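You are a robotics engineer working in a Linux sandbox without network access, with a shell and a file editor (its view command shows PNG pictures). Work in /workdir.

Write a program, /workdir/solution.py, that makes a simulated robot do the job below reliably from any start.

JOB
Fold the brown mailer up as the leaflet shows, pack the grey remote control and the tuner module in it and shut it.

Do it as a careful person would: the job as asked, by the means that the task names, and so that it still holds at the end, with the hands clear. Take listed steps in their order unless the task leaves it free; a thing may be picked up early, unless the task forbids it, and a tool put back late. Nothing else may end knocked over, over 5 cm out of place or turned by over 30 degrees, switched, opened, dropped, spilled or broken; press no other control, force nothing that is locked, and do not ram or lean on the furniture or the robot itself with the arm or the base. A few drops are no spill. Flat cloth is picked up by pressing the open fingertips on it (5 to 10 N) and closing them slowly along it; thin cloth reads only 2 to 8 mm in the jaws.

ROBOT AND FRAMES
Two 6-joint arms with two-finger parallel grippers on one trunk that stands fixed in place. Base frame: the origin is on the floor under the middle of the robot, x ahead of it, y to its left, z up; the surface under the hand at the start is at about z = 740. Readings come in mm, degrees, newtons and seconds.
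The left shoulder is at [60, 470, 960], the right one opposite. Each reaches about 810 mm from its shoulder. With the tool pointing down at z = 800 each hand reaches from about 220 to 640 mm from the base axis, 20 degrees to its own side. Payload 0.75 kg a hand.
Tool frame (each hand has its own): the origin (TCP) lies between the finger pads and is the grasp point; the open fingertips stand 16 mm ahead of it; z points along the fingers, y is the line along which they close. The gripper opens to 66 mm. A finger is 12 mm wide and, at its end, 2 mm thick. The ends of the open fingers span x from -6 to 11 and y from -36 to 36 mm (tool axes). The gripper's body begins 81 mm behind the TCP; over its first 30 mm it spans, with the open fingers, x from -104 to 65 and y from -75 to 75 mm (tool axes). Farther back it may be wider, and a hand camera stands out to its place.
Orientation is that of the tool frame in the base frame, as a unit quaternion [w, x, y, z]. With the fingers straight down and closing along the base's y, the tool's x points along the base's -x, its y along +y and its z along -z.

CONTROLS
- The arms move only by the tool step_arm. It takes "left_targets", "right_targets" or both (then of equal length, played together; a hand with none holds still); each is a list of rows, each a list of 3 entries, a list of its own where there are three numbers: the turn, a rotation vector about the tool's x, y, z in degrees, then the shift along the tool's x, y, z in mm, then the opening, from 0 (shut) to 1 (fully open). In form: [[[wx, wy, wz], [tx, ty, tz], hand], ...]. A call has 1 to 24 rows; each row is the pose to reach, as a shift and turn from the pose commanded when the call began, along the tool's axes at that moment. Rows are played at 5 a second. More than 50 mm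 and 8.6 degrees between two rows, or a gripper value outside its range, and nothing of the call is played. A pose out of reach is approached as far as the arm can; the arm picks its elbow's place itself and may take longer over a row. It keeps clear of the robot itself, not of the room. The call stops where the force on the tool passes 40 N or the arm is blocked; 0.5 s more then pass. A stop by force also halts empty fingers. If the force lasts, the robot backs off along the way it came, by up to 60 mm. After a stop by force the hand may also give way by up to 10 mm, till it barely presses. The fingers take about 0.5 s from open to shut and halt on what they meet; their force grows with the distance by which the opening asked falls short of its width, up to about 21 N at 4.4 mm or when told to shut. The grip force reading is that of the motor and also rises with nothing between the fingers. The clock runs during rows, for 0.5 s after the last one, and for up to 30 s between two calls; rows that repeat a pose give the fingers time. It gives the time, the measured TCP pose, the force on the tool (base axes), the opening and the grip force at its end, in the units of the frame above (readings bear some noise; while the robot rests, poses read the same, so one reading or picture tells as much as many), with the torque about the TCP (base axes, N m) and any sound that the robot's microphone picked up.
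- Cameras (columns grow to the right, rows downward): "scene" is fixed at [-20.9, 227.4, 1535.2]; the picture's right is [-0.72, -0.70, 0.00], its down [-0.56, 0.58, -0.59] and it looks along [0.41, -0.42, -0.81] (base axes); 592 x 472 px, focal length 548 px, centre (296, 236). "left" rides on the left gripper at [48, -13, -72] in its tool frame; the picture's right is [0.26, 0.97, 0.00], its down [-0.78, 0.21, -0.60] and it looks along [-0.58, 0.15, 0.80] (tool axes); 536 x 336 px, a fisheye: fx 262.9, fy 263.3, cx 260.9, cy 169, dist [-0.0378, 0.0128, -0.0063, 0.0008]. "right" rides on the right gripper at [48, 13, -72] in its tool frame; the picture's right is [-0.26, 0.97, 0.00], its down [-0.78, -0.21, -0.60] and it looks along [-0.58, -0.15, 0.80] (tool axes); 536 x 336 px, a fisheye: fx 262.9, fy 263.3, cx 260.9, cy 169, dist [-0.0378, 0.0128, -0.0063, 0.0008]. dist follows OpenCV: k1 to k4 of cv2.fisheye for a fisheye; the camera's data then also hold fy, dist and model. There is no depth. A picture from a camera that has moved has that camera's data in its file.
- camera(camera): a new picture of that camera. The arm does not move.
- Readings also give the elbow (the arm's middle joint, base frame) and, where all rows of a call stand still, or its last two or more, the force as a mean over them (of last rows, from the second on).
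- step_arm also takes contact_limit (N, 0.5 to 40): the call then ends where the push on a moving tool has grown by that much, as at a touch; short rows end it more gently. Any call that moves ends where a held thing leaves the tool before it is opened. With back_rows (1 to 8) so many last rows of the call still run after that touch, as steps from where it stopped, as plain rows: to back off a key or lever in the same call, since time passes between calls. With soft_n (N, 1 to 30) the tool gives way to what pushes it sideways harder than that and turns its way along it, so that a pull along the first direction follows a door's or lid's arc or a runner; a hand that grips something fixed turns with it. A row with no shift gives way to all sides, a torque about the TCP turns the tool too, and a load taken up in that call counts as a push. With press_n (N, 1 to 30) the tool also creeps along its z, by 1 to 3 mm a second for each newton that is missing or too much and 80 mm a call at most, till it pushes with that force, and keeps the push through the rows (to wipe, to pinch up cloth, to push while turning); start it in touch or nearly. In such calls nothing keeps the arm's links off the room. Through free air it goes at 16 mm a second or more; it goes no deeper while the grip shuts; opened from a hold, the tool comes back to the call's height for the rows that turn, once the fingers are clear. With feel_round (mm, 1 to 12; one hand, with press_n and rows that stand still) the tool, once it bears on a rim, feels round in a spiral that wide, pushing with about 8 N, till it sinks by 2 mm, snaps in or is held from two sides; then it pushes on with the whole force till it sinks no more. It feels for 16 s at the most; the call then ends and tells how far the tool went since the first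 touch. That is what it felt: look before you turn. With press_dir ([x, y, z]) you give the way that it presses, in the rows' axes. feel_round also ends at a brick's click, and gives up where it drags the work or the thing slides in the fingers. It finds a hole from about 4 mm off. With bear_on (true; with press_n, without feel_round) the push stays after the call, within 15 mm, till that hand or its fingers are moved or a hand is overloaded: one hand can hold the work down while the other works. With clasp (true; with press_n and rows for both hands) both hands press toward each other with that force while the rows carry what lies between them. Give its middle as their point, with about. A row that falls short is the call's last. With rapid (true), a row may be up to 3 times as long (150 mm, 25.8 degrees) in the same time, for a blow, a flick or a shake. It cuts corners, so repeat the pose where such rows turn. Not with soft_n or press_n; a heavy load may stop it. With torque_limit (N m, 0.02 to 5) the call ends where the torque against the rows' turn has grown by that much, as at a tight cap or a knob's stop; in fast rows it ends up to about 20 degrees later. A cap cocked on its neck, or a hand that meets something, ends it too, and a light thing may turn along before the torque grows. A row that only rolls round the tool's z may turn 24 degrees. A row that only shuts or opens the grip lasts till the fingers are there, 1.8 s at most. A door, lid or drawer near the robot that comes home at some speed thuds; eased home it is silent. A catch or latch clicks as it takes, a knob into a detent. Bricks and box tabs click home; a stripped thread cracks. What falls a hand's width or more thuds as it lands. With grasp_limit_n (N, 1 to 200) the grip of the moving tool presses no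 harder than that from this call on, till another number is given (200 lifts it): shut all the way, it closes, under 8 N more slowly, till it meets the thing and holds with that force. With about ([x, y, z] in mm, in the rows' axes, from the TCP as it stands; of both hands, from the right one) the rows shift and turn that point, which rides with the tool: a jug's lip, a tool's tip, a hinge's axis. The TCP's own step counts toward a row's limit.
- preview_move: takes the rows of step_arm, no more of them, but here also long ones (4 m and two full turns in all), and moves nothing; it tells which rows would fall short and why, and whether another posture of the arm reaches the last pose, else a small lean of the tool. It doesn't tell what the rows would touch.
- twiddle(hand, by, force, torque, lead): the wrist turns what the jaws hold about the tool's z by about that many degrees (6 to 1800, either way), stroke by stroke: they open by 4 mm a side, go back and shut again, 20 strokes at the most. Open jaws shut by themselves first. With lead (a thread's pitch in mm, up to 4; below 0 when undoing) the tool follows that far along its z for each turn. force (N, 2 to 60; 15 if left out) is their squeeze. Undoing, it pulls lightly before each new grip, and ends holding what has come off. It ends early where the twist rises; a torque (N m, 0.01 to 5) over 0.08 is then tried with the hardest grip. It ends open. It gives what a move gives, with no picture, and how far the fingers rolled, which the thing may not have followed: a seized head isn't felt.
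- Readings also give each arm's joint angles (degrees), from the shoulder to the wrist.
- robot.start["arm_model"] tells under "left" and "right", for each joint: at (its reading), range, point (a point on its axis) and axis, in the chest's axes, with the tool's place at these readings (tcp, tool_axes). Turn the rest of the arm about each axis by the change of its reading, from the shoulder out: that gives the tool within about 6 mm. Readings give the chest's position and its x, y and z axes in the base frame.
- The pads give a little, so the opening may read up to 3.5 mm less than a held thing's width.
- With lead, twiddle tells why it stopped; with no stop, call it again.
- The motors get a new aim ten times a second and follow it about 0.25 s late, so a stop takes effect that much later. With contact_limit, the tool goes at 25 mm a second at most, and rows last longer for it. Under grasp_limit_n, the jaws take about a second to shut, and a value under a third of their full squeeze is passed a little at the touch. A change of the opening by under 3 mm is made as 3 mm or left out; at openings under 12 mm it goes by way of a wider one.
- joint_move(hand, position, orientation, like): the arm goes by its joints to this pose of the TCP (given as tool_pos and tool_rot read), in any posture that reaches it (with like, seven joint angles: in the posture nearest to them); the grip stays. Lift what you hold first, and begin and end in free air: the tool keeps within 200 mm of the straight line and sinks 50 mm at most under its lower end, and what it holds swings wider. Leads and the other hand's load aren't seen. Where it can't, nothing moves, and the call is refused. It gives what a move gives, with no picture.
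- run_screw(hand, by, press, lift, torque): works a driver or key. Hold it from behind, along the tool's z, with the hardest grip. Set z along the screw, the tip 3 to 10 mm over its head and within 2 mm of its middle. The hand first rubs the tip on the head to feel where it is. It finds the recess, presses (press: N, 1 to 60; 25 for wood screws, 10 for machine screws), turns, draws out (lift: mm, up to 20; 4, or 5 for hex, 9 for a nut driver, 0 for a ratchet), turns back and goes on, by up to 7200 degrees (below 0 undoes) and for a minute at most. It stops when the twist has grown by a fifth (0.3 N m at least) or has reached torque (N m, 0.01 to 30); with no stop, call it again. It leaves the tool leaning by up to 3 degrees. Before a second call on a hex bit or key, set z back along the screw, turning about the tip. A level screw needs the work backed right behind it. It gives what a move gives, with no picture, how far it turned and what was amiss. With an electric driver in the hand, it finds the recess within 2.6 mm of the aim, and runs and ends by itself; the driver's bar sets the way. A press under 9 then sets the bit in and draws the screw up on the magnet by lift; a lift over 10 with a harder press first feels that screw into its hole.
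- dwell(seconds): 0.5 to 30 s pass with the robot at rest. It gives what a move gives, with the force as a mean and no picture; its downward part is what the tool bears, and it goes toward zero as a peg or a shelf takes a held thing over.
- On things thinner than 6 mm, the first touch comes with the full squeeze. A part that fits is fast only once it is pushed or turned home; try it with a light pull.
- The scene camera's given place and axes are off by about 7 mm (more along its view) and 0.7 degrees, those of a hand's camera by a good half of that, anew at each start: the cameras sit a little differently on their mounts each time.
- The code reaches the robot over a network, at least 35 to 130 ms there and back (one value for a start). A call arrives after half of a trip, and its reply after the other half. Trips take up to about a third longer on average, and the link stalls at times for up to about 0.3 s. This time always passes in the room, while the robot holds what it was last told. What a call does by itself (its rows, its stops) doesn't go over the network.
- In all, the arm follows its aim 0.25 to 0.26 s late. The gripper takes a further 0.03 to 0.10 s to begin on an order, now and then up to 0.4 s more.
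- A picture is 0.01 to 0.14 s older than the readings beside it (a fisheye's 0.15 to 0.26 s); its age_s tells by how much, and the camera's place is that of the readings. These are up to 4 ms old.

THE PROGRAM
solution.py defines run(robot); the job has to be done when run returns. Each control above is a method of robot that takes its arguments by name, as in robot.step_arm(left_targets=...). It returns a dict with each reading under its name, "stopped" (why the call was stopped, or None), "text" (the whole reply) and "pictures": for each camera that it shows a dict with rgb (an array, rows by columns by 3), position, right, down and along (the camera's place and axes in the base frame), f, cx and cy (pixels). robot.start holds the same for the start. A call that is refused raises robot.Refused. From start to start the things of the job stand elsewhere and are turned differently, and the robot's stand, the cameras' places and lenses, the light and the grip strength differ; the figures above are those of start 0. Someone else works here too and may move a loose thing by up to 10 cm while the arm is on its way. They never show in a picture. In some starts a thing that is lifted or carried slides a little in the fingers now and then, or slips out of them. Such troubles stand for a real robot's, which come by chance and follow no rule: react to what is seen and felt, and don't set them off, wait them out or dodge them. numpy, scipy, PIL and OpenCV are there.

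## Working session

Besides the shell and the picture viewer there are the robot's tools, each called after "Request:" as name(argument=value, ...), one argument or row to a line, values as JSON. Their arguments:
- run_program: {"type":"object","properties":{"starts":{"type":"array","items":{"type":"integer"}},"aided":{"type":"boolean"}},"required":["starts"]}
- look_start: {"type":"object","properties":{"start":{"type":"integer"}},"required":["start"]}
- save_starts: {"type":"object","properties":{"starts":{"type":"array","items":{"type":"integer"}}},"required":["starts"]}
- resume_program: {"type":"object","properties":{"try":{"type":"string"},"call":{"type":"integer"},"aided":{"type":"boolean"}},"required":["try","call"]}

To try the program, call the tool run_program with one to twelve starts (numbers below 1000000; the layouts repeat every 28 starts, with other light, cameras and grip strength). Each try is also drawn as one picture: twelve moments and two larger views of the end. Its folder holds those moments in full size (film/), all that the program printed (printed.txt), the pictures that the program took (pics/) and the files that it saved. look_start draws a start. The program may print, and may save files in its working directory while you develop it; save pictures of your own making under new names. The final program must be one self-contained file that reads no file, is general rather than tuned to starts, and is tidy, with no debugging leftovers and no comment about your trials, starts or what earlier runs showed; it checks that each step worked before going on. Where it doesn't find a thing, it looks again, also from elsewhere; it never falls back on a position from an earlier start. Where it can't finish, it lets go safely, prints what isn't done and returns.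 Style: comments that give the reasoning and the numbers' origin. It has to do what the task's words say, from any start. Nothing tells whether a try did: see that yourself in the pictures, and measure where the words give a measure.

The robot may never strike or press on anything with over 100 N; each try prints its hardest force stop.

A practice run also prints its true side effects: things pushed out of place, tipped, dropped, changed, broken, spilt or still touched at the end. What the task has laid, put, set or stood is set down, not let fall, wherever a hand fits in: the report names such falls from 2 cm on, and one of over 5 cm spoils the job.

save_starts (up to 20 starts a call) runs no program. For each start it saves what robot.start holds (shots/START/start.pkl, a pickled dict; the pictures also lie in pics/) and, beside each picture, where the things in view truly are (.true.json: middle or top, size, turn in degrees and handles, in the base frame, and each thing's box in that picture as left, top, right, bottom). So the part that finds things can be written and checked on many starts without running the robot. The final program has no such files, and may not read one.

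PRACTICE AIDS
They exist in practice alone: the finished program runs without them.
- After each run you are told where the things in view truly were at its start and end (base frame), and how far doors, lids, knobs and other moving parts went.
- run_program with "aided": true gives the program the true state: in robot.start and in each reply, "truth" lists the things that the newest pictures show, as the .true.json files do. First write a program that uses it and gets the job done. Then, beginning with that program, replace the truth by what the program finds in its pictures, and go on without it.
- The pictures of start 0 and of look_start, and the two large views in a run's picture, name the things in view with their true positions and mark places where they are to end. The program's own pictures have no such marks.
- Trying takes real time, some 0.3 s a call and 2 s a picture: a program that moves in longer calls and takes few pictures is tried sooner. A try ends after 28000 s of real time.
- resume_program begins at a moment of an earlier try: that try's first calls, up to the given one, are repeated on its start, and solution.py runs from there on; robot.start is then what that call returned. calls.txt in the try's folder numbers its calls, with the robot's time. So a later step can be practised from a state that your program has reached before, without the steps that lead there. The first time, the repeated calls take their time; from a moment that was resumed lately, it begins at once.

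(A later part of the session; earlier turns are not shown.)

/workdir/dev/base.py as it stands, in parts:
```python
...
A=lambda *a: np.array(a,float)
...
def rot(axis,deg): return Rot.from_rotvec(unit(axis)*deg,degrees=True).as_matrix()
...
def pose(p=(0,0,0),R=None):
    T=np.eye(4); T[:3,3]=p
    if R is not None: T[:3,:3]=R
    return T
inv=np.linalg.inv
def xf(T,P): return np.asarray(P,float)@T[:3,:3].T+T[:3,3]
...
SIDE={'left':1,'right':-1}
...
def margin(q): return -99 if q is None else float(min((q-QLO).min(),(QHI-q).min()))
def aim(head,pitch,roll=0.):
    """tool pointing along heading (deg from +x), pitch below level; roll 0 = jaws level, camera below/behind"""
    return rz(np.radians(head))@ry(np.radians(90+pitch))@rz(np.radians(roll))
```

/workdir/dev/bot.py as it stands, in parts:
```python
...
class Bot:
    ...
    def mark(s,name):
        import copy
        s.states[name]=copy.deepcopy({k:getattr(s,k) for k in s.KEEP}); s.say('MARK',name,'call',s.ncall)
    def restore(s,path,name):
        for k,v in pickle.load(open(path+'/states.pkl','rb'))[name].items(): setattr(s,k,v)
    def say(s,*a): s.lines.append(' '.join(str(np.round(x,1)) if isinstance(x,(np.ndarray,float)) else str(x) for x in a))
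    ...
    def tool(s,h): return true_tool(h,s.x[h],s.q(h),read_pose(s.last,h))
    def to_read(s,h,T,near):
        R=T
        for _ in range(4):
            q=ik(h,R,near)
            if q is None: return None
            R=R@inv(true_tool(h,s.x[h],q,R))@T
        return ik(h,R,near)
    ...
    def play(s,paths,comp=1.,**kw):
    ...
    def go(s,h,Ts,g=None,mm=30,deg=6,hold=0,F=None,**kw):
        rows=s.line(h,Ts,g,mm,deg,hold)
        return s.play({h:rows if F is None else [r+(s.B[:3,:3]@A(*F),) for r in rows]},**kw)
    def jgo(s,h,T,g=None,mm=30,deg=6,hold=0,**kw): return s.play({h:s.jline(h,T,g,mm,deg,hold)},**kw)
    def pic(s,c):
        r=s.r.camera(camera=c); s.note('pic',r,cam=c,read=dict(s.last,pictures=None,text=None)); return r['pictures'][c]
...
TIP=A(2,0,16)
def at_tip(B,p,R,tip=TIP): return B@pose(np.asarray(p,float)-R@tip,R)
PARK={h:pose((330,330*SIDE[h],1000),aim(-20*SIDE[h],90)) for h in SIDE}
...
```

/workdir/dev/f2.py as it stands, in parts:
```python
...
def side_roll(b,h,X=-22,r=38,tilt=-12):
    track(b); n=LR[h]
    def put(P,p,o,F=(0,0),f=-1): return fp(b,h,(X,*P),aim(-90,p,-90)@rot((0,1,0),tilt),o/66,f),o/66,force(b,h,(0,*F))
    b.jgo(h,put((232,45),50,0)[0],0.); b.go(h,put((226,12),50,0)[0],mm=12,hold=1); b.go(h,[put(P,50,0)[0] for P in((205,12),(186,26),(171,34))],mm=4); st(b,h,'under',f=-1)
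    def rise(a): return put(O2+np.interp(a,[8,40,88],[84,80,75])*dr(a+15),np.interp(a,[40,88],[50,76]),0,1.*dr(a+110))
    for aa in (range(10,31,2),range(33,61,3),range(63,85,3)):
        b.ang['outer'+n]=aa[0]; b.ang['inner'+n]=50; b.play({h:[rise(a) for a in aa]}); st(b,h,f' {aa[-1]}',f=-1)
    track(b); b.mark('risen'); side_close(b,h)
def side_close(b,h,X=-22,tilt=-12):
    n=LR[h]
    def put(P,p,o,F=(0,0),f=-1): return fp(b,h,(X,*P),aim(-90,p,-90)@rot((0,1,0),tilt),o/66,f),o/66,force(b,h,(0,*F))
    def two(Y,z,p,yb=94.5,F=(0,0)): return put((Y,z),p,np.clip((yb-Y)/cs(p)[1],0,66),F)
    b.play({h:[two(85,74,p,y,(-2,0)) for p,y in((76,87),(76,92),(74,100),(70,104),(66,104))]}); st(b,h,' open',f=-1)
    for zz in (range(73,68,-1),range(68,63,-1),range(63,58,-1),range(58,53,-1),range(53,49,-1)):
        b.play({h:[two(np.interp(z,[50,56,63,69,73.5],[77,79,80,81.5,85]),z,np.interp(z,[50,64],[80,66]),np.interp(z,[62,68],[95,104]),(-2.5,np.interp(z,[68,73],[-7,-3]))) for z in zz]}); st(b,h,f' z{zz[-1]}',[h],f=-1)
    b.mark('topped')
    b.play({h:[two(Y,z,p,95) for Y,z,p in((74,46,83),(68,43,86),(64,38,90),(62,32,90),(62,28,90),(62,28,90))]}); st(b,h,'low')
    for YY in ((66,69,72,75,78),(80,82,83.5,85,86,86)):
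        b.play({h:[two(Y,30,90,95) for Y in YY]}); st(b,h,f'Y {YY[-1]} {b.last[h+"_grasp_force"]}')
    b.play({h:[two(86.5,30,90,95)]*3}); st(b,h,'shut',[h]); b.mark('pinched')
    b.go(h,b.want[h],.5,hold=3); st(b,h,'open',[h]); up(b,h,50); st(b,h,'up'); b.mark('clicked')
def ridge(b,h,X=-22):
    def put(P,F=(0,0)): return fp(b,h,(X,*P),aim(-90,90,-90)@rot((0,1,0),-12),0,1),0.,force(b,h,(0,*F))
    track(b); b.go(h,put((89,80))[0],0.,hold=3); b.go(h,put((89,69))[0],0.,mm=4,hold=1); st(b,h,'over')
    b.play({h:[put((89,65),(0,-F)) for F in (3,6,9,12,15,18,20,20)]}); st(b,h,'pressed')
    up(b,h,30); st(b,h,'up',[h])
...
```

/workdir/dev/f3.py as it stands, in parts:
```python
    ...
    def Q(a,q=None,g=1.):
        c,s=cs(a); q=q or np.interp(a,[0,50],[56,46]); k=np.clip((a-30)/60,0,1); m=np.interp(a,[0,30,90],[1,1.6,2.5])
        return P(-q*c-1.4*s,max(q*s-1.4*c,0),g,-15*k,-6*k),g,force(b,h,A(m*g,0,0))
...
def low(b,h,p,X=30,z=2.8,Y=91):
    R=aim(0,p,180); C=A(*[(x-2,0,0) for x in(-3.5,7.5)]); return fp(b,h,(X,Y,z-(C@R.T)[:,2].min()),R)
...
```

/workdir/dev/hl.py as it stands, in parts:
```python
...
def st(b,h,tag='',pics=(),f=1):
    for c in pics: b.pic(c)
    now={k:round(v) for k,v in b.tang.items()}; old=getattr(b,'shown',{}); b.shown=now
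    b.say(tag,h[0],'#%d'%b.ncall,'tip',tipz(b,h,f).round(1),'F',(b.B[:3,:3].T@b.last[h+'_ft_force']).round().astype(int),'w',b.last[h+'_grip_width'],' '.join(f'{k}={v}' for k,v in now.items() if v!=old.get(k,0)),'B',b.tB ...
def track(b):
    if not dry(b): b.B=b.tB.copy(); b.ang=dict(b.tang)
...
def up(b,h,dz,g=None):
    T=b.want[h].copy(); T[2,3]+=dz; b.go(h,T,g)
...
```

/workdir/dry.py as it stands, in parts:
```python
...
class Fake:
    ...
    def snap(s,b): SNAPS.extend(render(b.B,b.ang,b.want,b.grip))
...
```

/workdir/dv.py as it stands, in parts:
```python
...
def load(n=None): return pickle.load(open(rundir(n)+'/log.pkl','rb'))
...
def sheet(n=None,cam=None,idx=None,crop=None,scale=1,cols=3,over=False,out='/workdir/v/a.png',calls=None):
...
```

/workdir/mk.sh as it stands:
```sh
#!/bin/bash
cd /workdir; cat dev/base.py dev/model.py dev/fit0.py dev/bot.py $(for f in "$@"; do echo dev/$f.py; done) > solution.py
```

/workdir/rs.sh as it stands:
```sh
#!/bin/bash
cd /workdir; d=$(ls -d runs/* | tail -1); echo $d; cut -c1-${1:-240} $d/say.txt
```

Request:
resume_program(
  try="055_start10",
  call=224,
  aided=true,
)

```text
start 10: the program ran to its end; ended at 485 s after 46 calls; force stops 1, the hardest at 40 N; side effects: none; picture: runs/056_start10/film.png
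truly, at the start (base frame, mm): brown mailer middle [372.0, -4.0, 741.0], turned -90.0 degrees; grey remote control middle [371.0, -353.0, 749.0], turned 87.0 degrees; brown mailer inside top [376.0, -3.0, 743.0], turned -90.0 degrees; tuner module middle [395.0, 300.0, 748.0], turned 51.0 degrees; brown mailer right front ear middle [287.0, -119.0, 741.0], turned to -0.0 degrees (shut 90.0, open 0.0); brown mailer right outer wall middle [372.0, -128.0, 741.0], turned to -0.0 degrees (shut 90.0, open 0.0); brown mailer right wall top middle [373.0, -161.0, 741.0], turned to 0.0 degrees (shut 90.0, open 0.0); brown mailer right inner wall middle [373.0, -195.0, 741.0], turned to 0.0 degrees (shut 90.0, open 0.0); brown mailer left front ear middle [285.0, 111.0, 741.0], turned to -0.0 degrees (shut 90.0, open 0.0); brown mailer front wall middle [285.0, -4.0, 741.0], turned to 0.0 degrees (shut 90.0, open 0.0); brown mailer left outer wall middle [371.0, 120.0, 741.0], turned to -0.0 degrees (shut 90.0, open 0.0); brown mailer right back ear middle [458.0, -118.0, 741.0], turned to 0.0 degrees (shut 90.0, open 0.0); brown mailer left wall top middle [370.0, 154.0, 741.0], turned to 0.0 degrees (shut 90.0, open 0.0); brown mailer left inner wall middle [370.0, 188.0, 741.0], turned to 0.0 degrees (shut 90.0, open 0.0); brown mailer back wall middle [459.0, -3.0, 741.0], turned to -0.0 degrees (shut 90.0, open 0.0); brown mailer left back ear middle [456.0, 112.0, 741.0], turned to 0.0 degrees (shut 90.0, open 0.0)
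truly, at the end (base frame, mm): brown mailer middle [394.0, -17.0, 741.0], turned -96.0 degrees; grey remote control middle [371.0, -353.0, 749.0], turned 87.0 degrees; brown mailer inside top [398.0, -17.0, 743.0], turned -96.0 degrees; tuner module middle [395.0, 300.0, 748.0], turned 51.0 degrees; brown mailer right wall top middle [385.0, -106.0, 803.0], turned to 83.8 degrees (shut 90.0, open 0.0); brown mailer right lid wing middle [447.0, -127.0, 858.0], turned to 0.0 degrees (shut 90.0, open 0.0); brown mailer right inner wall middle [385.0, -103.0, 773.0], turned to 95.5 degrees (shut 90.0, open 0.0); brown mailer right outer wall middle [385.0, -110.0, 772.0], turned to 89.5 degrees (shut 90.0, open 0.0); brown mailer left lid wing middle [469.0, 81.0, 858.0], turned to 0.0 degrees (shut 90.0, open 0.0); brown mailer left inner wall middle [405.0, 86.0, 808.0], turned to 58.9 degrees (shut 90.0, open 0.0); brown mailer right back ear middle [418.0, -110.0, 772.0], turned to 89.5 degrees (shut 90.0, open 0.0); brown mailer left wall top middle [408.0, 114.0, 793.0], turned to 45.8 degrees (shut 90.0, open 0.0); brown mailer lid middle [458.0, -23.0, 857.0], turned to -0.3 degrees (shut 90.0, open 0.0); brown mailer tuck flap middle [463.0, -24.0, 939.0], turned to 1.0 degrees (shut 90.0, open 0.0); brown mailer front wall middle [337.0, -11.0, 772.0], turned to 86.8 degrees (shut 90.0, open 0.0); brown mailer left front ear middle [371.0, 79.0, 772.0], turned to 84.2 degrees (shut 90.0, open 0.0)
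truly, parts that move: brown mailer right front ear turns from 90 (shut) to 0 (open) degrees: -0 at the start, -0 to 90.4 on the way, 89.5 at the end; brown mailer right outer wall turns from 90 (shut) to 0 (open) degrees: -0 at the start, -0 to 90.3 on the way, 89.5 at the end; brown mailer right wall top turns from 90 (shut) to 0 (open) degrees: 0 at the start, 0 to 85 on the way, 83.8 at the end; brown mailer right inner wall turns from 90 (shut) to 0 (open) degrees: 0 at the start, 0 to 105.7 on the way, 95.5 at the end; brown mailer left front ear turns from 90 (shut) to 0 (open) degrees: -0 at the start, -0 to 142 on the way, 84.2 at the end; brown mailer front wall turns from 90 (shut) to 0 (open) degrees: 0 at the start, 0 to 86.8 on the way, 86.8 at the end; brown mailer left outer wall turns from 90 (shut) to 0 (open) degrees: -0 at the start, -0 to 92.4 on the way, 51.3 at the end; brown mailer right back ear turns from 90 (shut) to 0 (open) degrees: 0 at the start, 0 to 90.1 on the way, 89.5 at the end
```

```bash
cd /workdir; ./rs.sh 170
```

```text
runs/056_start10
above r #232 tip [18.5 89.8 10.9] F [-3 -5  4] w 30.0 fearL=84 outerL=1 innerL=19 fearR=90 outerR=90 topR=83 innerR=96 front=86 back=86 lid=1 bearL=87 bearR=90 tuck=1 B [
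jig r #234 tip [17.3 90.8  5.1] F [ 2 -2 19] w 30.5 topR=85 innerR=94 B [385. -13.] -2
shut r #235 tip [15.7 90.7  5.5] F [-1 -2 18] w 9.5 innerR=96 B [384. -13.] -2
MARK held call 235
under l #238 tip [-22.  171.7  34. ] F [ 0  3 -3] w 0.0 outerL=11 topL=12 innerL=45 back=87 B [392. -19.] -5
 30 l #239 tip [-21.7 151.5  57.8] F [0 3 1] w 0.0 outerL=35 topL=8 innerL=34 B [392. -19.] -5
 60 l #240 tip [-23.9 112.   77.7] F [-4  5  2] w 0.0 fearL=87 outerL=72 topL=5 innerL=27 B [392. -19.] -5
 84 l #241 tip [-23.5  83.2  76. ] F [-5 11  6] w 0.0 fearL=90 outerL=90 topL=16 innerL=38 bearL=90 B [392. -19.] -5
MARK risen call 241
 open l #242 tip [-28.2  74.5  79.4] F [ 4 -5  2] w 20.7 topL=22 innerL=44 B [392. -19.] -5
 z69 l #244 tip [-28.3  73.1  73.6] F [-3  5 15] w 24.1 topL=26 innerL=55 B [392. -19.] -5
 z64 l #246 tip [-27.8  74.3  71.7] F [-10  15  23] w 21.6 fearL=113 outerL=91 innerL=58 back=85 bearL=105 B [392. -19.] -5
 z59 l #248 tip [-26.   75.2  69.4] F [-11  16  26] w 18.2 fearL=129 outerL=92 topL=32 innerL=59 bearL=115 B [392. -19.] -5
 z54 l #250 tip [-26.   73.9  67.8] F [-14  18  29] w 18.2 fearL=142 topL=37 bearL=127 B [392. -19.] -5
STOP stopped in row 3 (left hand): the force on the tool passed its limit at 40 N (the readings are from after the stop); the commanded pose is now the measured one
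 z50 l #252 tip [-24.2  74.6  68.4] F [-2  3  5] w 18.2 fearL=110 outerL=91 topL=38 bearL=102 B [394. -20.] -5
MARK topped call 252
low l #253 tip [-22.   96.1  27.9] F [-3  6  4] w 31.4 fearL=90 outerL=90 topL=83 innerL=67 front=87 back=86 bearL=90 B [395. -20.] -5
Y 78 8.6 l #254 tip [-22.6  96.7  26. ] F [ 6 -8 -3] w 19.6 fearL=89 outerL=89 topL=88 innerL=77 bearL=89 B [394. -20.] -5
Y 86 5.4 l #255 tip [-22.5  96.5  27.7] F [ 4 -5 -4] w 10.6 fearL=90 outerL=90 topL=70 innerL=108 bearL=90 B [394. -20.] -5
shut l #257 tip [-22.3  96.6  27.8] F [ 4 -6 -4] w 10.4  B [394. -20.] -5
MARK pinched call 257
open l #259 tip [-22.4 108.3  27.9] F [ 3 -4 -3] w 33.6 fearL=89 outerL=88 topL=66 innerL=94 bearL=89 B [395. -19.] -5
up l #260 tip [-25.4 108.7  72.9] F [ 1 -1 -4] w 33.3 fearL=87 outerL=70 topL=48 innerL=60 bearL=88 B [394. -18.] -6
MARK clicked call 260
over l #262 tip [-23.4  90.4  66.3] F [-1  2  3] w 0.0 fearL=85 outerL=52 topL=52 innerL=67 bearL=87 B [395. -18.] -6
pressed l #263 tip [-23.4  90.6  64.5] F [ 2  2 25] w 0.0 topL=50 innerL=69 B [394. -18.] -6
up l #265 tip [-22.7  90.4  88.9] F [ 1  0 -5] w 0.0 fearL=84 outerL=51 topL=46 innerL=59 bearL=85 B [394. -17.] -6
MARK seated call 265
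free r #270 tip [-14.1  74.2 109.1] F [ 0  0 -6] w 29.4 topR=84 lid=0 B [394. -17.] -6
MARK free call 270
```

```bash
cd /workdir; python3 -c "
from dv import *
sheet(56,cam=['left','scene'],cols=3,scale=.8)"; cat runs/056_start10/calls.txt | tail -46 | cut -c1-100 | head -20
```

```text
225 413.7 s step_arm
226 419.3 s step_arm
227 420.7 s step_arm
228 421.8 s step_arm
229 427.3 s step_arm
230 429.3 s step_arm
231 432.0 s step_arm
232 432.1 s camera
233 433.6 s step_arm
234 435.0 s step_arm
235 436.3 s step_arm
236 439.5 s step_arm
237 440.9 s step_arm
238 445.0 s step_arm
239 447.9 s step_arm
240 450.5 s step_arm
241 452.8 s step_arm
242 454.4 s step_arm
243 456.1 s step_arm
244 456.2 s camera
```

View /workdir/v/a.png

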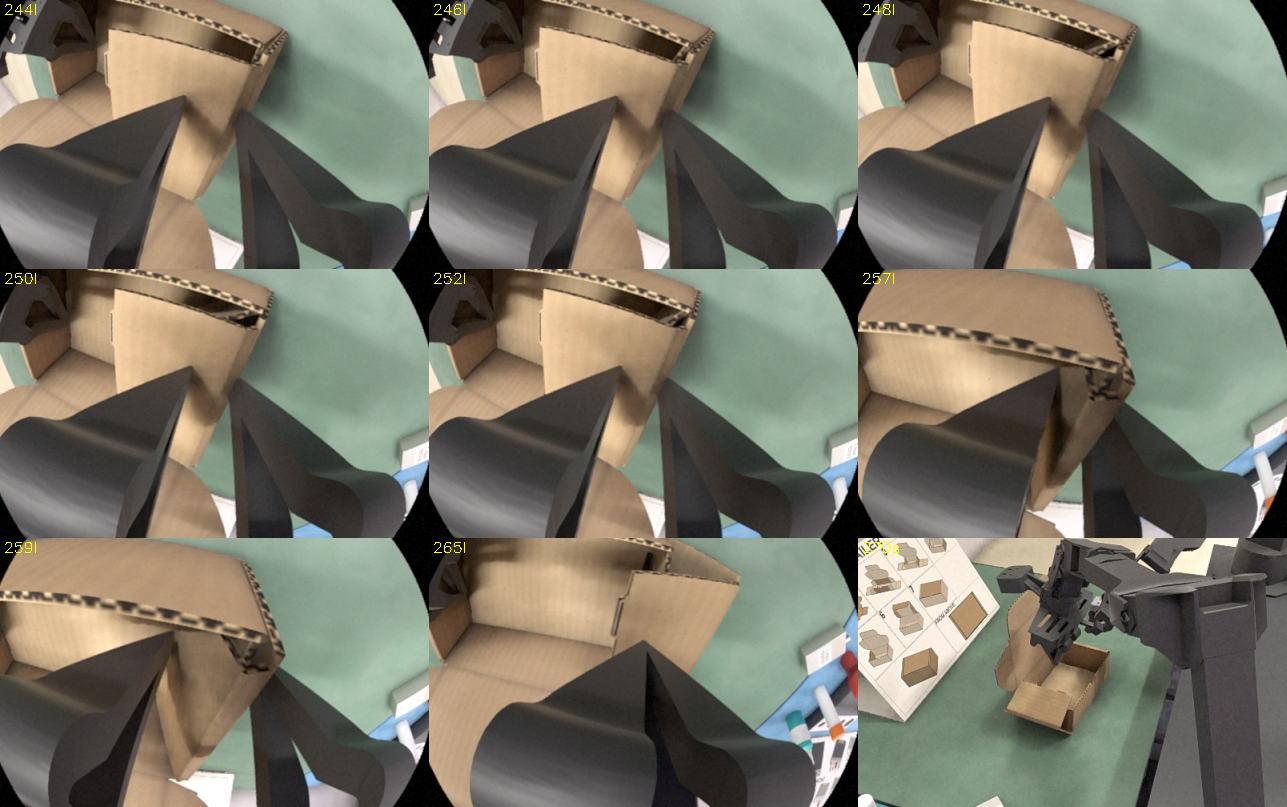

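View /workdir/runs/056_start10/film.png

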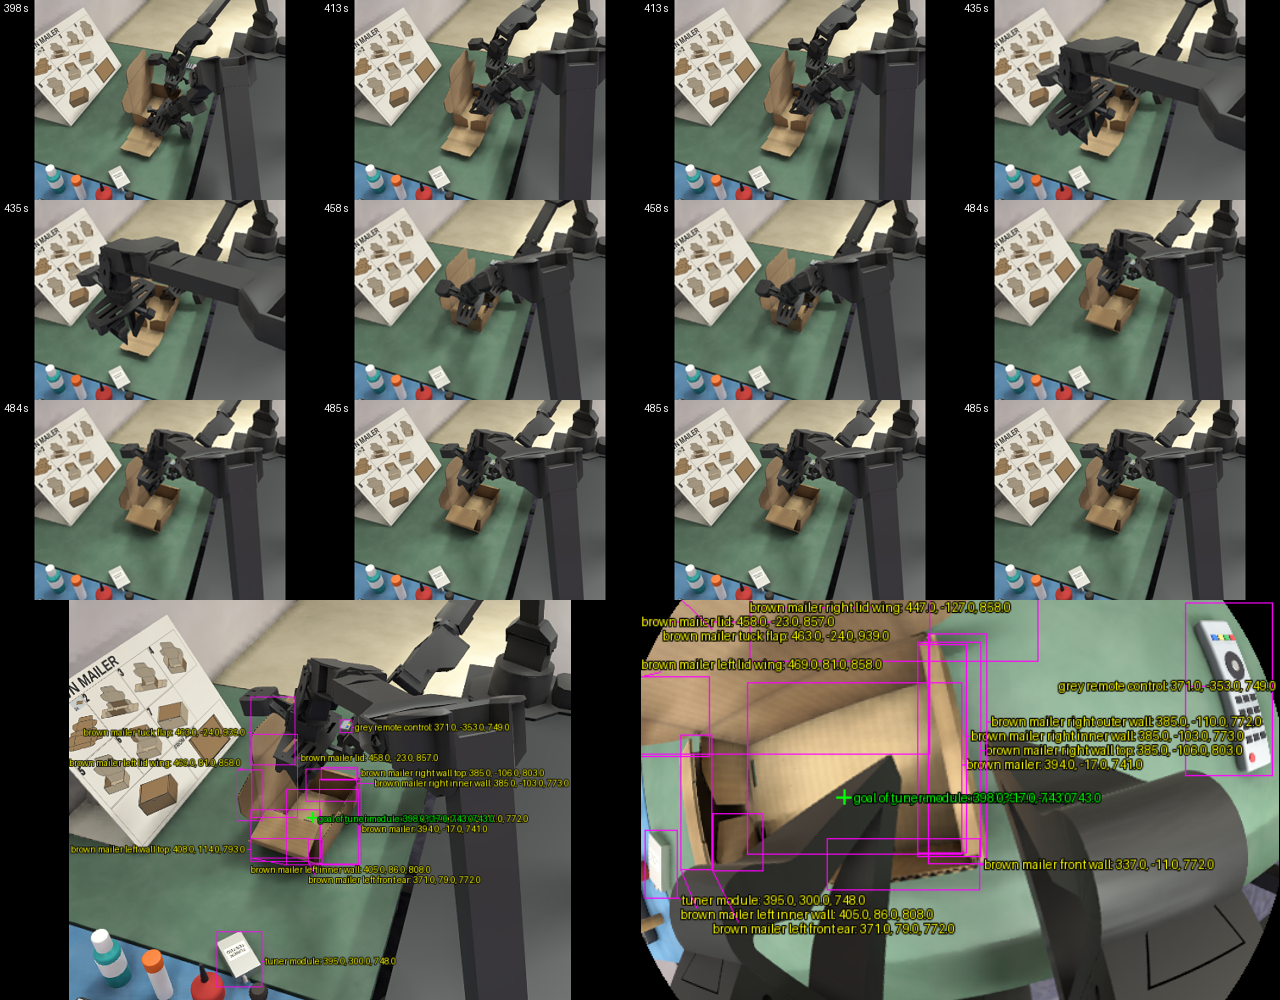

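```bash
cd /workdir; cat > dev/m.py <<'E'
def main(b):
    b.restore('/workdir/runs/056_start10','pinched'); b.ang.update(b.tang); h,o='left','right'; track(b)
    T=b.tool(h); b.want[h]=T
    for N in (200,12,7):
        for F in (5,10,15,20,25):
            b.play({h:[(T,0.,A(0,0,-F))]*2},grasp_limit_n=N); st(b,h,f'N {N} F {F} {b.last[h+"_grasp_force"]}')
        b.play({h:[(T,0.,A(0,0,0))]*2}); T=b.tool(h)
    b.go(h,b.want[h],.5,hold=3); st(b,h,'open',[h])
E
./mk.sh hl f1 f2 f3 m; CHECK=0 python3 dry.py 10 56 pinched; python3 - <<'E'
from dv import *
for e in load(56)[:14]:
    B=e['tB']; print(e['ncall'],B[:2,3].round(1),round(np.degrees(np.arctan2(B[1,0],B[0,0])),1),[xf(inv(e['B'])@e['tool'][h],TIP).round() for h in SIDE],e['r'].get('left_ft_force'),e['r'].get('right_ft_force'))
E
```

```text
dry ok 19 calls
225 [383. -12.] -1.0 [array([-15.,  92., 150.]), array([-24., -89.,  94.])] [1.4, -0.3, -5.4] [0.5, 1.5, -3.0]
226 [383. -12.] -1.0 [array([-40., 323., 228.]), array([-23., -88.,  95.])] [5.5, -5.1, 0.1] [1.1, 0.8, -2.6]
227 [383. -12.] -1.0 [array([-61., 342., 242.]), array([-23., -88.,  95.])] [5.7, -3.5, 1.0] [0.8, 1.3, -2.7]
228 [383. -12.] -1.0 [array([-61., 342., 242.]), array([-24., -90., 131.])] [5.6, -3.1, -0.4] [0.2, 0.3, -4.7]
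229 [383. -12.] -1.0 [array([-62., 343., 242.]), array([-10., -94., 108.])] [5.4, -1.9, -0.7] [0.2, 0.9, 2.7]
230 [383. -12.] -1.0 [array([-62., 343., 242.]), array([-12., -89., 103.])] [3.7, -1.4, -0.1] [0.7, 1.3, 2.9]
231 [383. -12.] -1.0 [array([-62., 343., 242.]), array([ 18., -90.,  11.])] [3.1, -2.1, -1.2] [-3.3, -5.2, 3.9]
232 [383. -12.] -1.0 [array([-62., 343., 242.]), array([ 18., -90.,  11.])] None None
233 [384. -12.] -1.0 [array([-62., 343., 242.]), array([ 20., -88.,   9.])] [3.7, -1.6, -2.1] [-4.8, -4.1, 7.4]
234 [385. -13.] -2.0 [array([-62., 343., 242.]), array([ 17., -91.,   5.])] [3.6, -1.2, -0.8] [1.6, -1.6, 18.7]
235 [384. -13.] -2.0 [array([-63., 343., 242.]), array([ 15., -91.,   6.])] [3.6, -1.8, -1.4] [-1.4, -1.7, 18.4]
236 [384. -13.] -2.0 [array([-23., 231.,  42.]), array([ 16., -89.,   6.])] [0.9, -0.1, 2.6] [-0.8, -1.3, 18.4]
237 [384. -13.] -2.0 [array([-23., 223.,  12.]), array([ 16., -89.,   6.])] [-3.6, 1.4, 4.2] [-0.2, -0.8, 17.5]
238 [392. -19.] -5.0 [array([-22., 173.,  34.]), array([ 20., -96.,   6.])] [-0.3, 2.9, -2.9] [-1.2, -4.4, 20.0]
```

Request:
resume_program(
  try="056_start10",
  call=257,
  aided=true,
)

```text
start 10: the program ran to its end; ended at 492 s after 20 calls; force stops 1, the hardest at 40 N; side effects: mailer is still touched; mailer right side is still touched; mailer right inner is still touched; mailer front is still touched; mailer lid is still touched; picture: runs/057_start10/film.png
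truly, at the start (base frame, mm): brown mailer middle [372.0, -4.0, 741.0], turned -90.0 degrees; grey remote control middle [371.0, -353.0, 749.0], turned 87.0 degrees; brown mailer inside top [376.0, -3.0, 743.0], turned -90.0 degrees; tuner module middle [395.0, 300.0, 748.0], turned 51.0 degrees; brown mailer right front ear middle [287.0, -119.0, 741.0], turned to -0.0 degrees (shut 90.0, open 0.0); brown mailer right outer wall middle [372.0, -128.0, 741.0], turned to -0.0 degrees (shut 90.0, open 0.0); brown mailer right wall top middle [373.0, -161.0, 741.0], turned to 0.0 degrees (shut 90.0, open 0.0); brown mailer right inner wall middle [373.0, -195.0, 741.0], turned to 0.0 degrees (shut 90.0, open 0.0); brown mailer left front ear middle [285.0, 111.0, 741.0], turned to -0.0 degrees (shut 90.0, open 0.0); brown mailer front wall middle [285.0, -4.0, 741.0], turned to 0.0 degrees (shut 90.0, open 0.0); brown mailer left outer wall middle [371.0, 120.0, 741.0], turned to -0.0 degrees (shut 90.0, open 0.0); brown mailer right back ear middle [458.0, -118.0, 741.0], turned to 0.0 degrees (shut 90.0, open 0.0); brown mailer left wall top middle [370.0, 154.0, 741.0], turned to 0.0 degrees (shut 90.0, open 0.0); brown mailer left inner wall middle [370.0, 188.0, 741.0], turned to 0.0 degrees (shut 90.0, open 0.0); brown mailer back wall middle [459.0, -3.0, 741.0], turned to -0.0 degrees (shut 90.0, open 0.0); brown mailer left back ear middle [456.0, 112.0, 741.0], turned to 0.0 degrees (shut 90.0, open 0.0)
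truly, at the end (base frame, mm): brown mailer middle [389.0, -15.0, 742.0], turned -94.0 degrees; grey remote control middle [371.0, -353.0, 749.0], turned 87.0 degrees; brown mailer inside top [393.0, -16.0, 743.0], turned -94.0 degrees; tuner module middle [395.0, 300.0, 748.0], turned 51.0 degrees; brown mailer left front ear middle [363.0, 77.0, 772.0], turned to 89.5 degrees (shut 90.0, open 0.0); brown mailer right outer wall middle [383.0, -109.0, 772.0], turned to 89.6 degrees (shut 90.0, open 0.0); brown mailer right inner wall middle [383.0, -102.0, 773.0], turned to 95.7 degrees (shut 90.0, open 0.0); brown mailer left outer wall middle [396.0, 78.0, 772.0], turned to 89.6 degrees (shut 90.0, open 0.0); brown mailer left inner wall middle [395.0, 71.0, 774.0], turned to 100.1 degrees (shut 90.0, open 0.0); brown mailer right wall top middle [383.0, -105.0, 803.0], turned to 84.7 degrees (shut 90.0, open 0.0); brown mailer left wall top middle [395.0, 75.0, 803.0], turned to 79.1 degrees (shut 90.0, open 0.0); brown mailer left back ear middle [428.0, 72.0, 772.0], turned to 89.5 degrees (shut 90.0, open 0.0); brown mailer front wall middle [331.0, -11.0, 772.0], turned to 87.0 degrees (shut 90.0, open 0.0); brown mailer back wall middle [447.0, -19.0, 772.0], turned to 87.7 degrees (shut 90.0, open 0.0); brown mailer right lid wing middle [446.0, -124.0, 858.0], turned to 0.0 degrees (shut 90.0, open 0.0); brown mailer left lid wing middle [461.0, 84.0, 858.0], turned to 0.0 degrees (shut 90.0, open 0.0)
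truly, parts that move: brown mailer right front ear turns from 90 (shut) to 0 (open) degrees: -0 at the start, -0 to 89.9 on the way, 89.5 at the end; brown mailer right outer wall turns from 90 (shut) to 0 (open) degrees: -0 at the start, -0 to 90.3 on the way, 89.6 at the end; brown mailer right wall top turns from 90 (shut) to 0 (open) degrees: 0 at the start, 0 to 85 on the way, 84.7 at the end; brown mailer right inner wall turns from 90 (shut) to 0 (open) degrees: 0 at the start, 0 to 96 on the way, 95.7 at the end; brown mailer left front ear turns from 90 (shut) to 0 (open) degrees: -0 at the start, -0 to 142 on the way, 89.5 at the end; brown mailer front wall turns from 90 (shut) to 0 (open) degrees: 0 at the start, 0 to 87 on the way, 87 at the end; brown mailer left outer wall turns from 90 (shut) to 0 (open) degrees: -0 at the start, -0 to 92.4 on the way, 89.6 at the end; brown mailer right back ear turns from 90 (shut) to 0 (open) degrees: 0 at the start, 0 to 89.9 on the way, 89.5 at the end
```

```bash
cd /workdir; ./rs.sh 170
```

```text
runs/057_start10
N 200 F 5 16.7 l #258 tip [-24.4  96.6  27.2] F [ 3 -3 10] w 8.4 fearL=90 outerL=90 topL=70 innerL=110 fearR=90 outerR=90 topR=85 innerR=96 front=87 back=86 lid=1 bearL=9
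N 200 F 10 16.3 l #259 tip [-24.4  96.8  26.9] F [ 2  0 14] w 8.4 topL=71 innerL=109 B [395. -20.] -5
N 200 F 15 16.4 l #260 tip [-25.6  97.1  26.1] F [ 6 -2 18] w 8.7 topL=74 innerL=106 B [394. -19.] -5
N 200 F 20 17.4 l #261 tip [-28.9  97.9  21.6] F [ 7 -4 18] w 9.0 topL=75 innerL=105 B [393. -19.] -5
N 200 F 25 17.9 l #262 tip [-34.1  98.9  15.8] F [ 8 -7 17] w 9.0 topL=77 innerL=103 B [391. -17.] -4
N 12 F 5 12.7 l #264 tip [-32.6  99.   15.5] F [0 2 9] w 8.7 topL=78 innerL=102 B [392. -17.] -5
N 12 F 10 12.6 l #265 tip [-32.7  99.1  14.7] F [ 3 -1 11] w 8.7  B [392. -17.] -5
SOUND heard click, click
TEXT ['heard: click, click']
N 12 F 15 10.5 l #266 tip [-37.5 100.    9.3] F [ 4 -2 11] w 8.7 topL=80 innerL=100 back=87 B [390. -16.] -4
N 12 F 20 11.1 l #267 tip [-38.   99.9   8.7] F [ 8 -8 18] w 8.7  B [390. -16.] -4
N 12 F 25 11.6 l #268 tip [-40.7 100.7   7.7] F [ 6 -3 19] w 9.0  B [389. -15.] -4
N 7 F 5 8.2 l #270 tip [-37.2 100.6   9.2] F [ 3 -2 10] w 9.0 front=86 back=88 B [390. -16.] -5
N 7 F 10 8.7 l #271 tip [-37.9 100.7   9. ] F [ 1  1 15] w 9.0  B [390. -15.] -5
N 7 F 15 8.4 l #272 tip [-39.  100.6   8.3] F [ 7 -4 18] w 9.0  B [390. -15.] -4
N 7 F 20 7.9 l #273 tip [-39.9 100.7   7.1] F [ 6 -1 22] w 9.2  B [389. -15.] -4
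N 7 F 25 8.0 l #274 tip [-41.1 100.8   6.4] F [ 6  0 26] w 9.2  B [389. -15.] -4
open l #277 tip [-36.2 114.5   8.9] F [ 3 -2  6] w 32.8 topL=79 front=87 B [389. -15.] -4
```

```bash
cd /workdir; python3 - <<'E'
import json,glob,numpy as np
for s in range(28):
    T={}
    for f in glob.glob(f'shots/{s}/pics/*.true.json'):
        d=json.load(open(f)); 
        for t in (d['things'] if isinstance(d,dict) else d): T[t['name']]=t
    if s==10: print(T['grey remote control'],T['tuner module'],T.get('brown mailer inside'),[k for k in T if 'mailer' not in k])
    g=lambda n,o=0:'%4d %4d %4d'%(*T[n]['centre'][:2],T[n]['yaw']+o) if n in T else '   -    -    -'
    print(s,g('brown mailer',90),'|',g('grey remote control'),'|',g('tuner module'))
E
```

```text
0  361 -106   27 |  426 -423  -47 |  397  141 -163
1  330   71  -26 |  354 -310 -173 |  609  355 -167
2  333   73  -15 |  523 -306  141 |  509  319  180
3  341   79  -15 |  311 -274 -155 |  520  322   24
4  367   23   -6 |  560 -171 -102 |  483  320   82
5  357   -5   31 |  460 -317   11 |  500  271  139
6  336   -3   19 |  463 -222  -77 |  455  307  -47
7  319   57   14 |  361 -206  -60 |  379  362   26
8  372 -133   31 |  409 -410   88 |  347  184 -135
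9  333   26    0 |  506 -238  109 |  360  407    8
{'name': 'grey remote control', 'centre': [371.0, -353.0, 749.0], 'size': [42.0, 132.0, 17.0], 'yaw': 87.0, 'tilt': 0, 'foot_top_z': [740.0, 757.0], 'box': [-8, 35, 37, 119]} {'name': 'tuner module', 'centre': [395.0, 300.0, 748.0], 'size': [40.0, 80.0, 17.0], 'yaw': 51.0, 'tilt': 0, 'foot_top_z': [740.0, 757.0], 'box': [306, 129, 353, 170]} {'name': 'brown mailer inside', 'top': [376.0, -3.0, 743.0], 'size': [142.0, 86.0], 'yaw': -90.0} ['grey remote control', 'tuner module']
10  372   -4    0 |  371 -353   87 |  395  300   51
11  340   21   23 |  476 -299  159 |  535  278  138
12  354  -31  -19 |  353 -326  -74 |  350  244  -54
13  349  -31    0 |  447 -281  134 |  579  234 -170
14  330    7   18 |  467 -293 -180 |  473  278 -141
15  327  -54   29 |  447 -406 -172 |  463  268  -93
16  347  -30    4 |  384 -312   68 |  364  293  118
17  354  -12    1 |  323 -406  -30 |  577  223  -29
18  395 -142   -1 |  502 -474  -29 |  518  158  179
19  332  -49  -19 |  504 -293  107 |  378  244  178
20  378 -158   33 |  566 -400   11 |  533  161   36
21  350   24   19 |  460 -251 -175 |  499  290 -105
22  359   17    0 |  557 -242   47 |  488  243  155
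23  363    8   -3 |  320 -305   74 |  341  328  125
24  350 -128   23 |  484 -343  114 |  566  190   25
25  335 -102   40 |  503 -306  152 |  361  227   34
26  353   32   -7 |  506 -212   44 |  545  254   46
27  352 -115   25 |  347 -419 -129 |  386  183  -13
```

```bash
cd /workdir; python3 - <<'E'
s=open('dev/f2.py').read()
s=s.replace("b.go(h,put((226,12),50,0)[0],mm=12,hold=1); b.go(h,[put(P,50,0)[0] for P in((205,12),(186,26),(171,34))],mm=4)","b.go(h,put((226,10),50,0)[0],mm=12,hold=1); b.go(h,[put(P,50,0)[0] for P in((214,10),(209,21),(201,31),(186,31),(171,34))],mm=4)")
a=s.index("    b.play({h:[two(85,74"); e=s.index("def ridge")
s=s[:a]+'''    b.play({h:[two(85,74,p,y) for p,y in((76,87),(76,92),(76,100),(76,108),(76,110))]}); st(b,h,' open',f=-1)
    K=A([82,72,76,108],[79,66,78,107],[77,58,81,104],[73,48,84,101],[68,39,88,98],[63,32,90,96])
    for a,c in zip(K,K[1:]):
        b.play({h:[two(*k,(0,-3)) for k in np.linspace(a,c,5)[1:]]}); st(b,h,f' z{c[1]}',f=-1)
    for YY in ((66,69,72,75,78),(80,82,83.5,85,86,86)):
        b.play({h:[two(Y,32,90,95) for Y in YY]},grasp_limit_n=14); st(b,h,f'Y {YY[-1]} {b.last[h+"_grasp_force"]}')
    b.play({h:[put((90.5,32),90,0)]*3}); st(b,h,f'shut {b.last[h+"_grasp_force"]}',[h]); b.mark('pinched')
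    for zz in ((31,30,28,26),(24,22,20,18)):
        b.play({h:[put((90.5,z),90,0,(0,-min(12,(32-z)*3))) for z in zz]}); st(b,h,f'slide {b.last[h+"_grasp_force"]}')
    b.play({h:[(b.tool(h),.4)]*3},grasp_limit_n=200); st(b,h,'open'); up(b,h,60); st(b,h,'up',[h]); b.mark('clicked')
'''+s[e:]
open('dev/f2.py','w').write(s)
E
cat > dev/f4.py <<'E'
ITEM={'right':('grey remote control',42),'left':('tuner module',40)}
def pack(b,h,X,Y,lean):
    name,w=ITEM[h]; t=[t for t in b.items if t['name']==name][0]; s=SIDE[h]
    opts=[aim(t['yaw']+90+k,90) for k in(0,180)]; P=lambda R,z:pose(A(*t['centre'][:2],740+z+16.5),R)
    R=max(opts,key=lambda R:margin(b.to_read(h,P(R,4),None)))
    b.jgo(h,P(R,100),1.); b.go(h,P(R,25),mm=15); b.go(h,P(R,4),mm=5,hold=1); b.go(h,P(R,4),0.,hold=2,grasp_limit_n=200); st(b,h,'grip',f=0); b.go(h,P(R,130),mm=15)
    track(b); Rs=[rot((0,1,0),-lean)@aim(k,90) for k in(90,-90)]; Q=lambda R,z,x=0:at_tip(b.B,(X+x,Y,z),R,A(0,0,16.5))
    R=max(Rs,key=lambda R:margin(b.to_read(h,Q(R,10),None))); z=2.8+4+w/2*np.sin(np.radians(lean))
    b.say(h,[b.to_read(h,Q(R,10),None).round() for R in Rs])
    b.jgo(h,Q(R,130,-25-X/2)); b.go(h,[Q(R,70,-15-X/2),Q(R,z+8,-2)],mm=12,hold=1); st(b,h,'over',[h],f=0); snap(b); b.go(h,Q(R,z),mm=3,hold=1); st(b,h,'down',f=0)
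    g=(w+7)/66; b.go(h,Q(R,z),g,hold=2); st(b,h,'open',f=0); b.go(h,[Q(R,z+20,-6),Q(R,70,-15-X/2),Q(R,130,-25-X/2)],mm=12); st(b,h,'out',[h],f=0); b.jgo(h,PARK[h])
E
cat > dev/m.py <<'E'
def main(b):
    b.restore('/workdir/runs/056_start10','held'); b.ang.update(b.tang); h,o='left','right'; track(b)
    b.items=[dict(name='grey remote control',centre=[371,-353],yaw=87),dict(name='tuner module',centre=[395,300],yaw=51)]
    side_roll(b,h); ridge(b,h); b.mark('seated'); b.ang.update(outerL=90,topL=85,innerL=95)
    up(b,h,60); b.jgo(h,PARK[h]); b.go(o,b.want[o],.45,hold=2); b.go(o,[low(b,o,53,6,40,89),low(b,o,56,-12,110,89)],mm=12); st(b,o,'free'); b.jgo(o,PARK[o]); b.mark('free')
    pack(b,'right',24,0,20); b.mark('remote'); pack(b,'left',-18,0,0); b.pic('scene'); b.mark('packed')
E
./mk.sh hl f1 f2 f3 f4 m; python3 dry.py 10 56 held | grep -v innerL
```

```text
263 ['main:548'] 3 rroot/front:1@0 rbody/front:4@0 rbody/outerR:4@0 
273 ['pack:542', 'main:549'] 12 rbody/lid:3@10 
275 ['pack:542', 'main:549'] 4 rbody/lid:1@2 
276 ['pack:543', 'main:549'] 3 rbody/lid:1@0 
277 ['pack:543', 'main:549'] 12 rbody/lid:4@0 
285 ['pack:542', 'main:549'] 22 lbody/tuck:4@18 
288 ['pack:542', 'main:549'] 4 lbody/lid:4@2 margin 11
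289 ['pack:543', 'main:549'] 3 lroot/front:-1@0 lbody/lid:4@0 margin 11
290 ['pack:543', 'main:549'] 12 lroot/front:0@0 
dry ok 51 calls
```

Request:
resume_program(
  try="056_start10",
  call=235,
  aided=true,
)

```text
start 10: the program ran to its end; ended at 548 s after 59 calls; force stops 0; side effects: none; picture: runs/058_start10/film.png
truly, at the start (base frame, mm): brown mailer middle [372.0, -4.0, 741.0], turned -90.0 degrees; grey remote control middle [371.0, -353.0, 749.0], turned 87.0 degrees; brown mailer inside top [376.0, -3.0, 743.0], turned -90.0 degrees; tuner module middle [395.0, 300.0, 748.0], turned 51.0 degrees; brown mailer right front ear middle [287.0, -119.0, 741.0], turned to -0.0 degrees (shut 90.0, open 0.0); brown mailer right outer wall middle [372.0, -128.0, 741.0], turned to -0.0 degrees (shut 90.0, open 0.0); brown mailer right wall top middle [373.0, -161.0, 741.0], turned to 0.0 degrees (shut 90.0, open 0.0); brown mailer right inner wall middle [373.0, -195.0, 741.0], turned to 0.0 degrees (shut 90.0, open 0.0); brown mailer left front ear middle [285.0, 111.0, 741.0], turned to -0.0 degrees (shut 90.0, open 0.0); brown mailer front wall middle [285.0, -4.0, 741.0], turned to 0.0 degrees (shut 90.0, open 0.0); brown mailer left outer wall middle [371.0, 120.0, 741.0], turned to -0.0 degrees (shut 90.0, open 0.0); brown mailer right back ear middle [458.0, -118.0, 741.0], turned to 0.0 degrees (shut 90.0, open 0.0); brown mailer left wall top middle [370.0, 154.0, 741.0], turned to 0.0 degrees (shut 90.0, open 0.0); brown mailer left inner wall middle [370.0, 188.0, 741.0], turned to 0.0 degrees (shut 90.0, open 0.0); brown mailer back wall middle [459.0, -3.0, 741.0], turned to -0.0 degrees (shut 90.0, open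 0.0); brown mailer left back ear middle [456.0, 112.0, 741.0], turned to 0.0 degrees (shut 90.0, open 0.0)
truly, at the end (base frame, mm): brown mailer middle [371.0, 117.0, 797.0], turned -113.0 degrees; brown mailer inside top [373.0, 117.0, 793.0], turned -113.0 degrees; tuner module middle [396.0, 294.0, 748.0], turned 51.0 degrees; lens brush middle [325.0, 377.0, 789.0], turned -90.0 degrees; air blower middle [400.0, 377.0, 796.0], turned -90.0 degrees; brown mailer left front ear middle [428.0, 192.0, 833.0], turned to 87.0 degrees (shut 90.0, open 0.0); brown mailer left outer wall middle [437.0, 212.0, 801.0], turned to 50.0 degrees (shut 90.0, open 0.0); brown mailer left wall top middle [468.0, 219.0, 806.0], turned to 53.8 degrees (shut 90.0, open 0.0); swab tube middle [475.0, 377.0, 785.0], turned -90.0 degrees; brown mailer front wall middle [389.0, 110.0, 857.0], turned to 90.6 degrees (shut 90.0, open 0.0); brown mailer left inner wall middle [477.0, 188.0, 809.0], turned to 40.4 degrees (shut 90.0, open 0.0); brown mailer left back ear middle [438.0, 188.0, 771.0], turned to 87.3 degrees (shut 90.0, open 0.0); screen cleaner middle [550.0, 377.0, 792.0], turned -90.0 degrees; brown mailer left lid wing middle [527.0, 165.0, 762.0], turned to -1.5 degrees (shut 90.0, open 0.0); brown mailer back wall middle [408.0, 102.0, 747.0], turned to 90.0 degrees (shut 90.0, open 0.0); caddy middle [430.0, 533.0, 754.0], turned -90.0 degrees
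truly, parts that move: brown mailer right front ear turns from 90 (shut) to 0 (open) degrees: -0 at the start, -0 to 89.9 on the way, 89.5 at the end; brown mailer right outer wall turns from 90 (shut) to 0 (open) degrees: -0 at the start, -0 to 90.3 on the way, 89.6 at the end; brown mailer right wall top turns from 90 (shut) to 0 (open) degrees: 0 at the start, 0 to 85 on the way, 83.3 at the end; brown mailer right inner wall turns from 90 (shut) to 0 (open) degrees: 0 at the start, 0 to 96 on the way, 96 at the end; brown mailer left front ear turns from 90 (shut) to 0 (open) degrees: -0 at the start, -0 to 90.2 on the way, 87 at the end; brown mailer front wall turns from 90 (shut) to 0 (open) degrees: 0 at the start, 0 to 91.3 on the way, 90.6 at the end; brown mailer left outer wall turns from 90 (shut) to 0 (open) degrees: -0 at the start, -0 to 90.5 on the way, 50 at the end; brown mailer right back ear turns from 90 (shut) to 0 (open) degrees: 0 at the start, 0 to 89.9 on the way, 89.5 at the end
```

```bash
cd /workdir; ./rs.sh 150
```

```text
runs/058_start10
under l #238 tip [-20.  172.   34.2] F [-4  5  3] w 0.0 fearL=84 outerL=10 topL=13 innerL=49 fearR=90 outerR=90 topR=85 innerR=96 front=86 back=86 lid
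 30 l #239 tip [-21.6 151.   58.3] F [ 2  3 -5] w 0.0 outerL=40 topL=6 innerL=32 B [386. -13.] -3
 60 l #240 tip [-24.4 112.1  77.1] F [-4  4  1] w 0.0 fearL=88 outerL=75 topL=4 innerL=28 bearL=88 B [386. -13.] -3
 84 l #241 tip [-22.1  83.8  76.1] F [-6  9  5] w 0.0 fearL=90 outerL=90 topL=20 innerL=42 bearL=90 B [386. -13.] -3
MARK risen call 241
 open l #242 tip [-21.2  82.8  77.5] F [ 3 -4  1] w 26.9 topL=18 B [386. -13.] -3
 z66.0 l #243 tip [-21.3  78.7  67.4] F [-2  4  6] w 27.2 fearL=89 outerL=89 topL=50 innerL=49 back=87 bearL=89 B [386. -13.] -3
 z58.0 l #244 tip [-23.2  76.9  57.3] F [-4  4  6] w 26.9 outerL=86 topL=83 innerL=43 B [386. -13.] -3
 z48.0 l #245 tip [-24.5  70.6  48. ] F [-3  4  5] w 26.9 outerL=87 innerL=53 front=87 B [386. -13.] -3
 z39.0 l #246 tip [-26.   66.2  36.4] F [-4  5  4] w 30.2 outerL=88 topL=92 innerL=52 B [386. -13.] -3
 z32.0 l #247 tip [-26.3  62.6  28.6] F [-4  6  4] w 33.3 outerL=89 topL=97 innerL=49 B [386. -13.] -3
Y 78 11.4 l #248 tip [-25.2  97.   27.8] F [ 4 -9 -3] w 21.3 topL=98 innerL=63 B [386. -13.] -3
Y 86 11.4 l #249 tip [-25.4  97.4  28.1] F [  6 -12  -5] w 20.4 topL=94 innerL=69 B [386. -13.] -3
shut 10.9 l #251 tip [-25.4  97.5  28.3] F [  6 -12  -6] w 20.4 topL=93 B [386. -13.] -3
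MARK pinched call 251
slide 11.7 l #252 tip [-26.3  97.5  26.6] F [ 2 -3 18] w 19.9 topL=91 innerL=72 B [386. -13.] -3
slide 12.1 l #253 tip [-26.2  97.5  21.2] F [ 0 -1 21] w 21.3  B [386. -13.] -3
open l #254 tip [-31.1  99.8  15.5] F [ 2 -5 -5] w 26.6 topL=89 innerL=74 B [385. -12.] -3
up l #256 tip [-30.2  99.4  76.1] F [ 1 -1 -4] w 26.0 fearL=86 outerL=66 topL=59 innerL=42 bearL=88 B [385. -12.] -3
MARK clicked call 256
over l #258 tip [-23.9  89.3  68. ] F [-1 -1  4] w 0.0 fearL=85 outerL=49 topL=68 innerL=49 bearL=87 B [385. -12.] -3
pressed l #259 tip [-24.4  89.2  64.9] F [ 4 -1 24] w 0.0 fearL=86 topL=64 innerL=56 B [385. -12.] -3
up l #261 tip [-25.9  91.   89.1] F [ 0 -1 -4] w 0.0 fearL=85 outerL=50 topL=55 innerL=41 bearL=86 B [385. -12.] -3
MARK seated call 261
free r #265 tip [-13.3  74.1 109.6] F [-1  1 -5] w 29.4 topR=84 lid=0 B [387.  -6.] -3
MARK free call 267
grip r #271 tip [  1.2 340.4   2.7] F [3 1 5] w 41.2 outerL=49 B [387.  -6.] -3
right [array([ 59.,  55.,  62., -23.,  58., -13.]), array([ 59.,  55.,  62., -23.,  58., 167.])]
over r #275 tip [23.6  5.1 18.8] F [ -5 -10   2] w 41.2 fearL=84 outerL=48 topL=54 back=88 lid=-1 wingR=-1 B [299. 164.] -13
down r #276 tip [24.8  3.8 11.8] F [ -5 -10   2] w 41.2  B [299. 168.] -15
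open r #277 tip [25.7  3.  12.3] F [-4 -6  3] w 49.3 wingR=0 B [302. 168.] -16
out r #279 tip [-14.1   4.  121.7] F [ 1  0 -5] w 49.3 lid=0 wingR=1 B [317. 164.] -18
MARK remote call 280
grip l #284 tip [  5.6 306.5  22.2] F [-4  8 36] w 0.0 outerL=51 innerL=40 back=91 bearL=88 wingL=-2 B [332. 137.] -22
left [array([ 55.,  31., 107.,  -4.,  39., 123.]), array([ 55.,  31., 107.,  -4.,  39., -57.])]
over l #288 tip [-13.2  -1.3  27.4] F [-9  5 22] w 0.0 fearL=88 outerL=50 topR=83 front=91 lid=5 B [349. 130.] -23
down l #289 tip [-5.  -5.9 26.1] F [-11   5  26] w 0.0  B [353. 124.] -22
open l #290 tip [-4.2 -6.9 23.4] F [-5  1 22] w 43.7  B [374. 115.] -23
out l #292 tip [-35.    2.8 128.7] F [ 3  0 -5] w 46.5 fearL=87 back=90 lid=0 bearL=87 B [371. 117.] -23
MARK packed call 294
```

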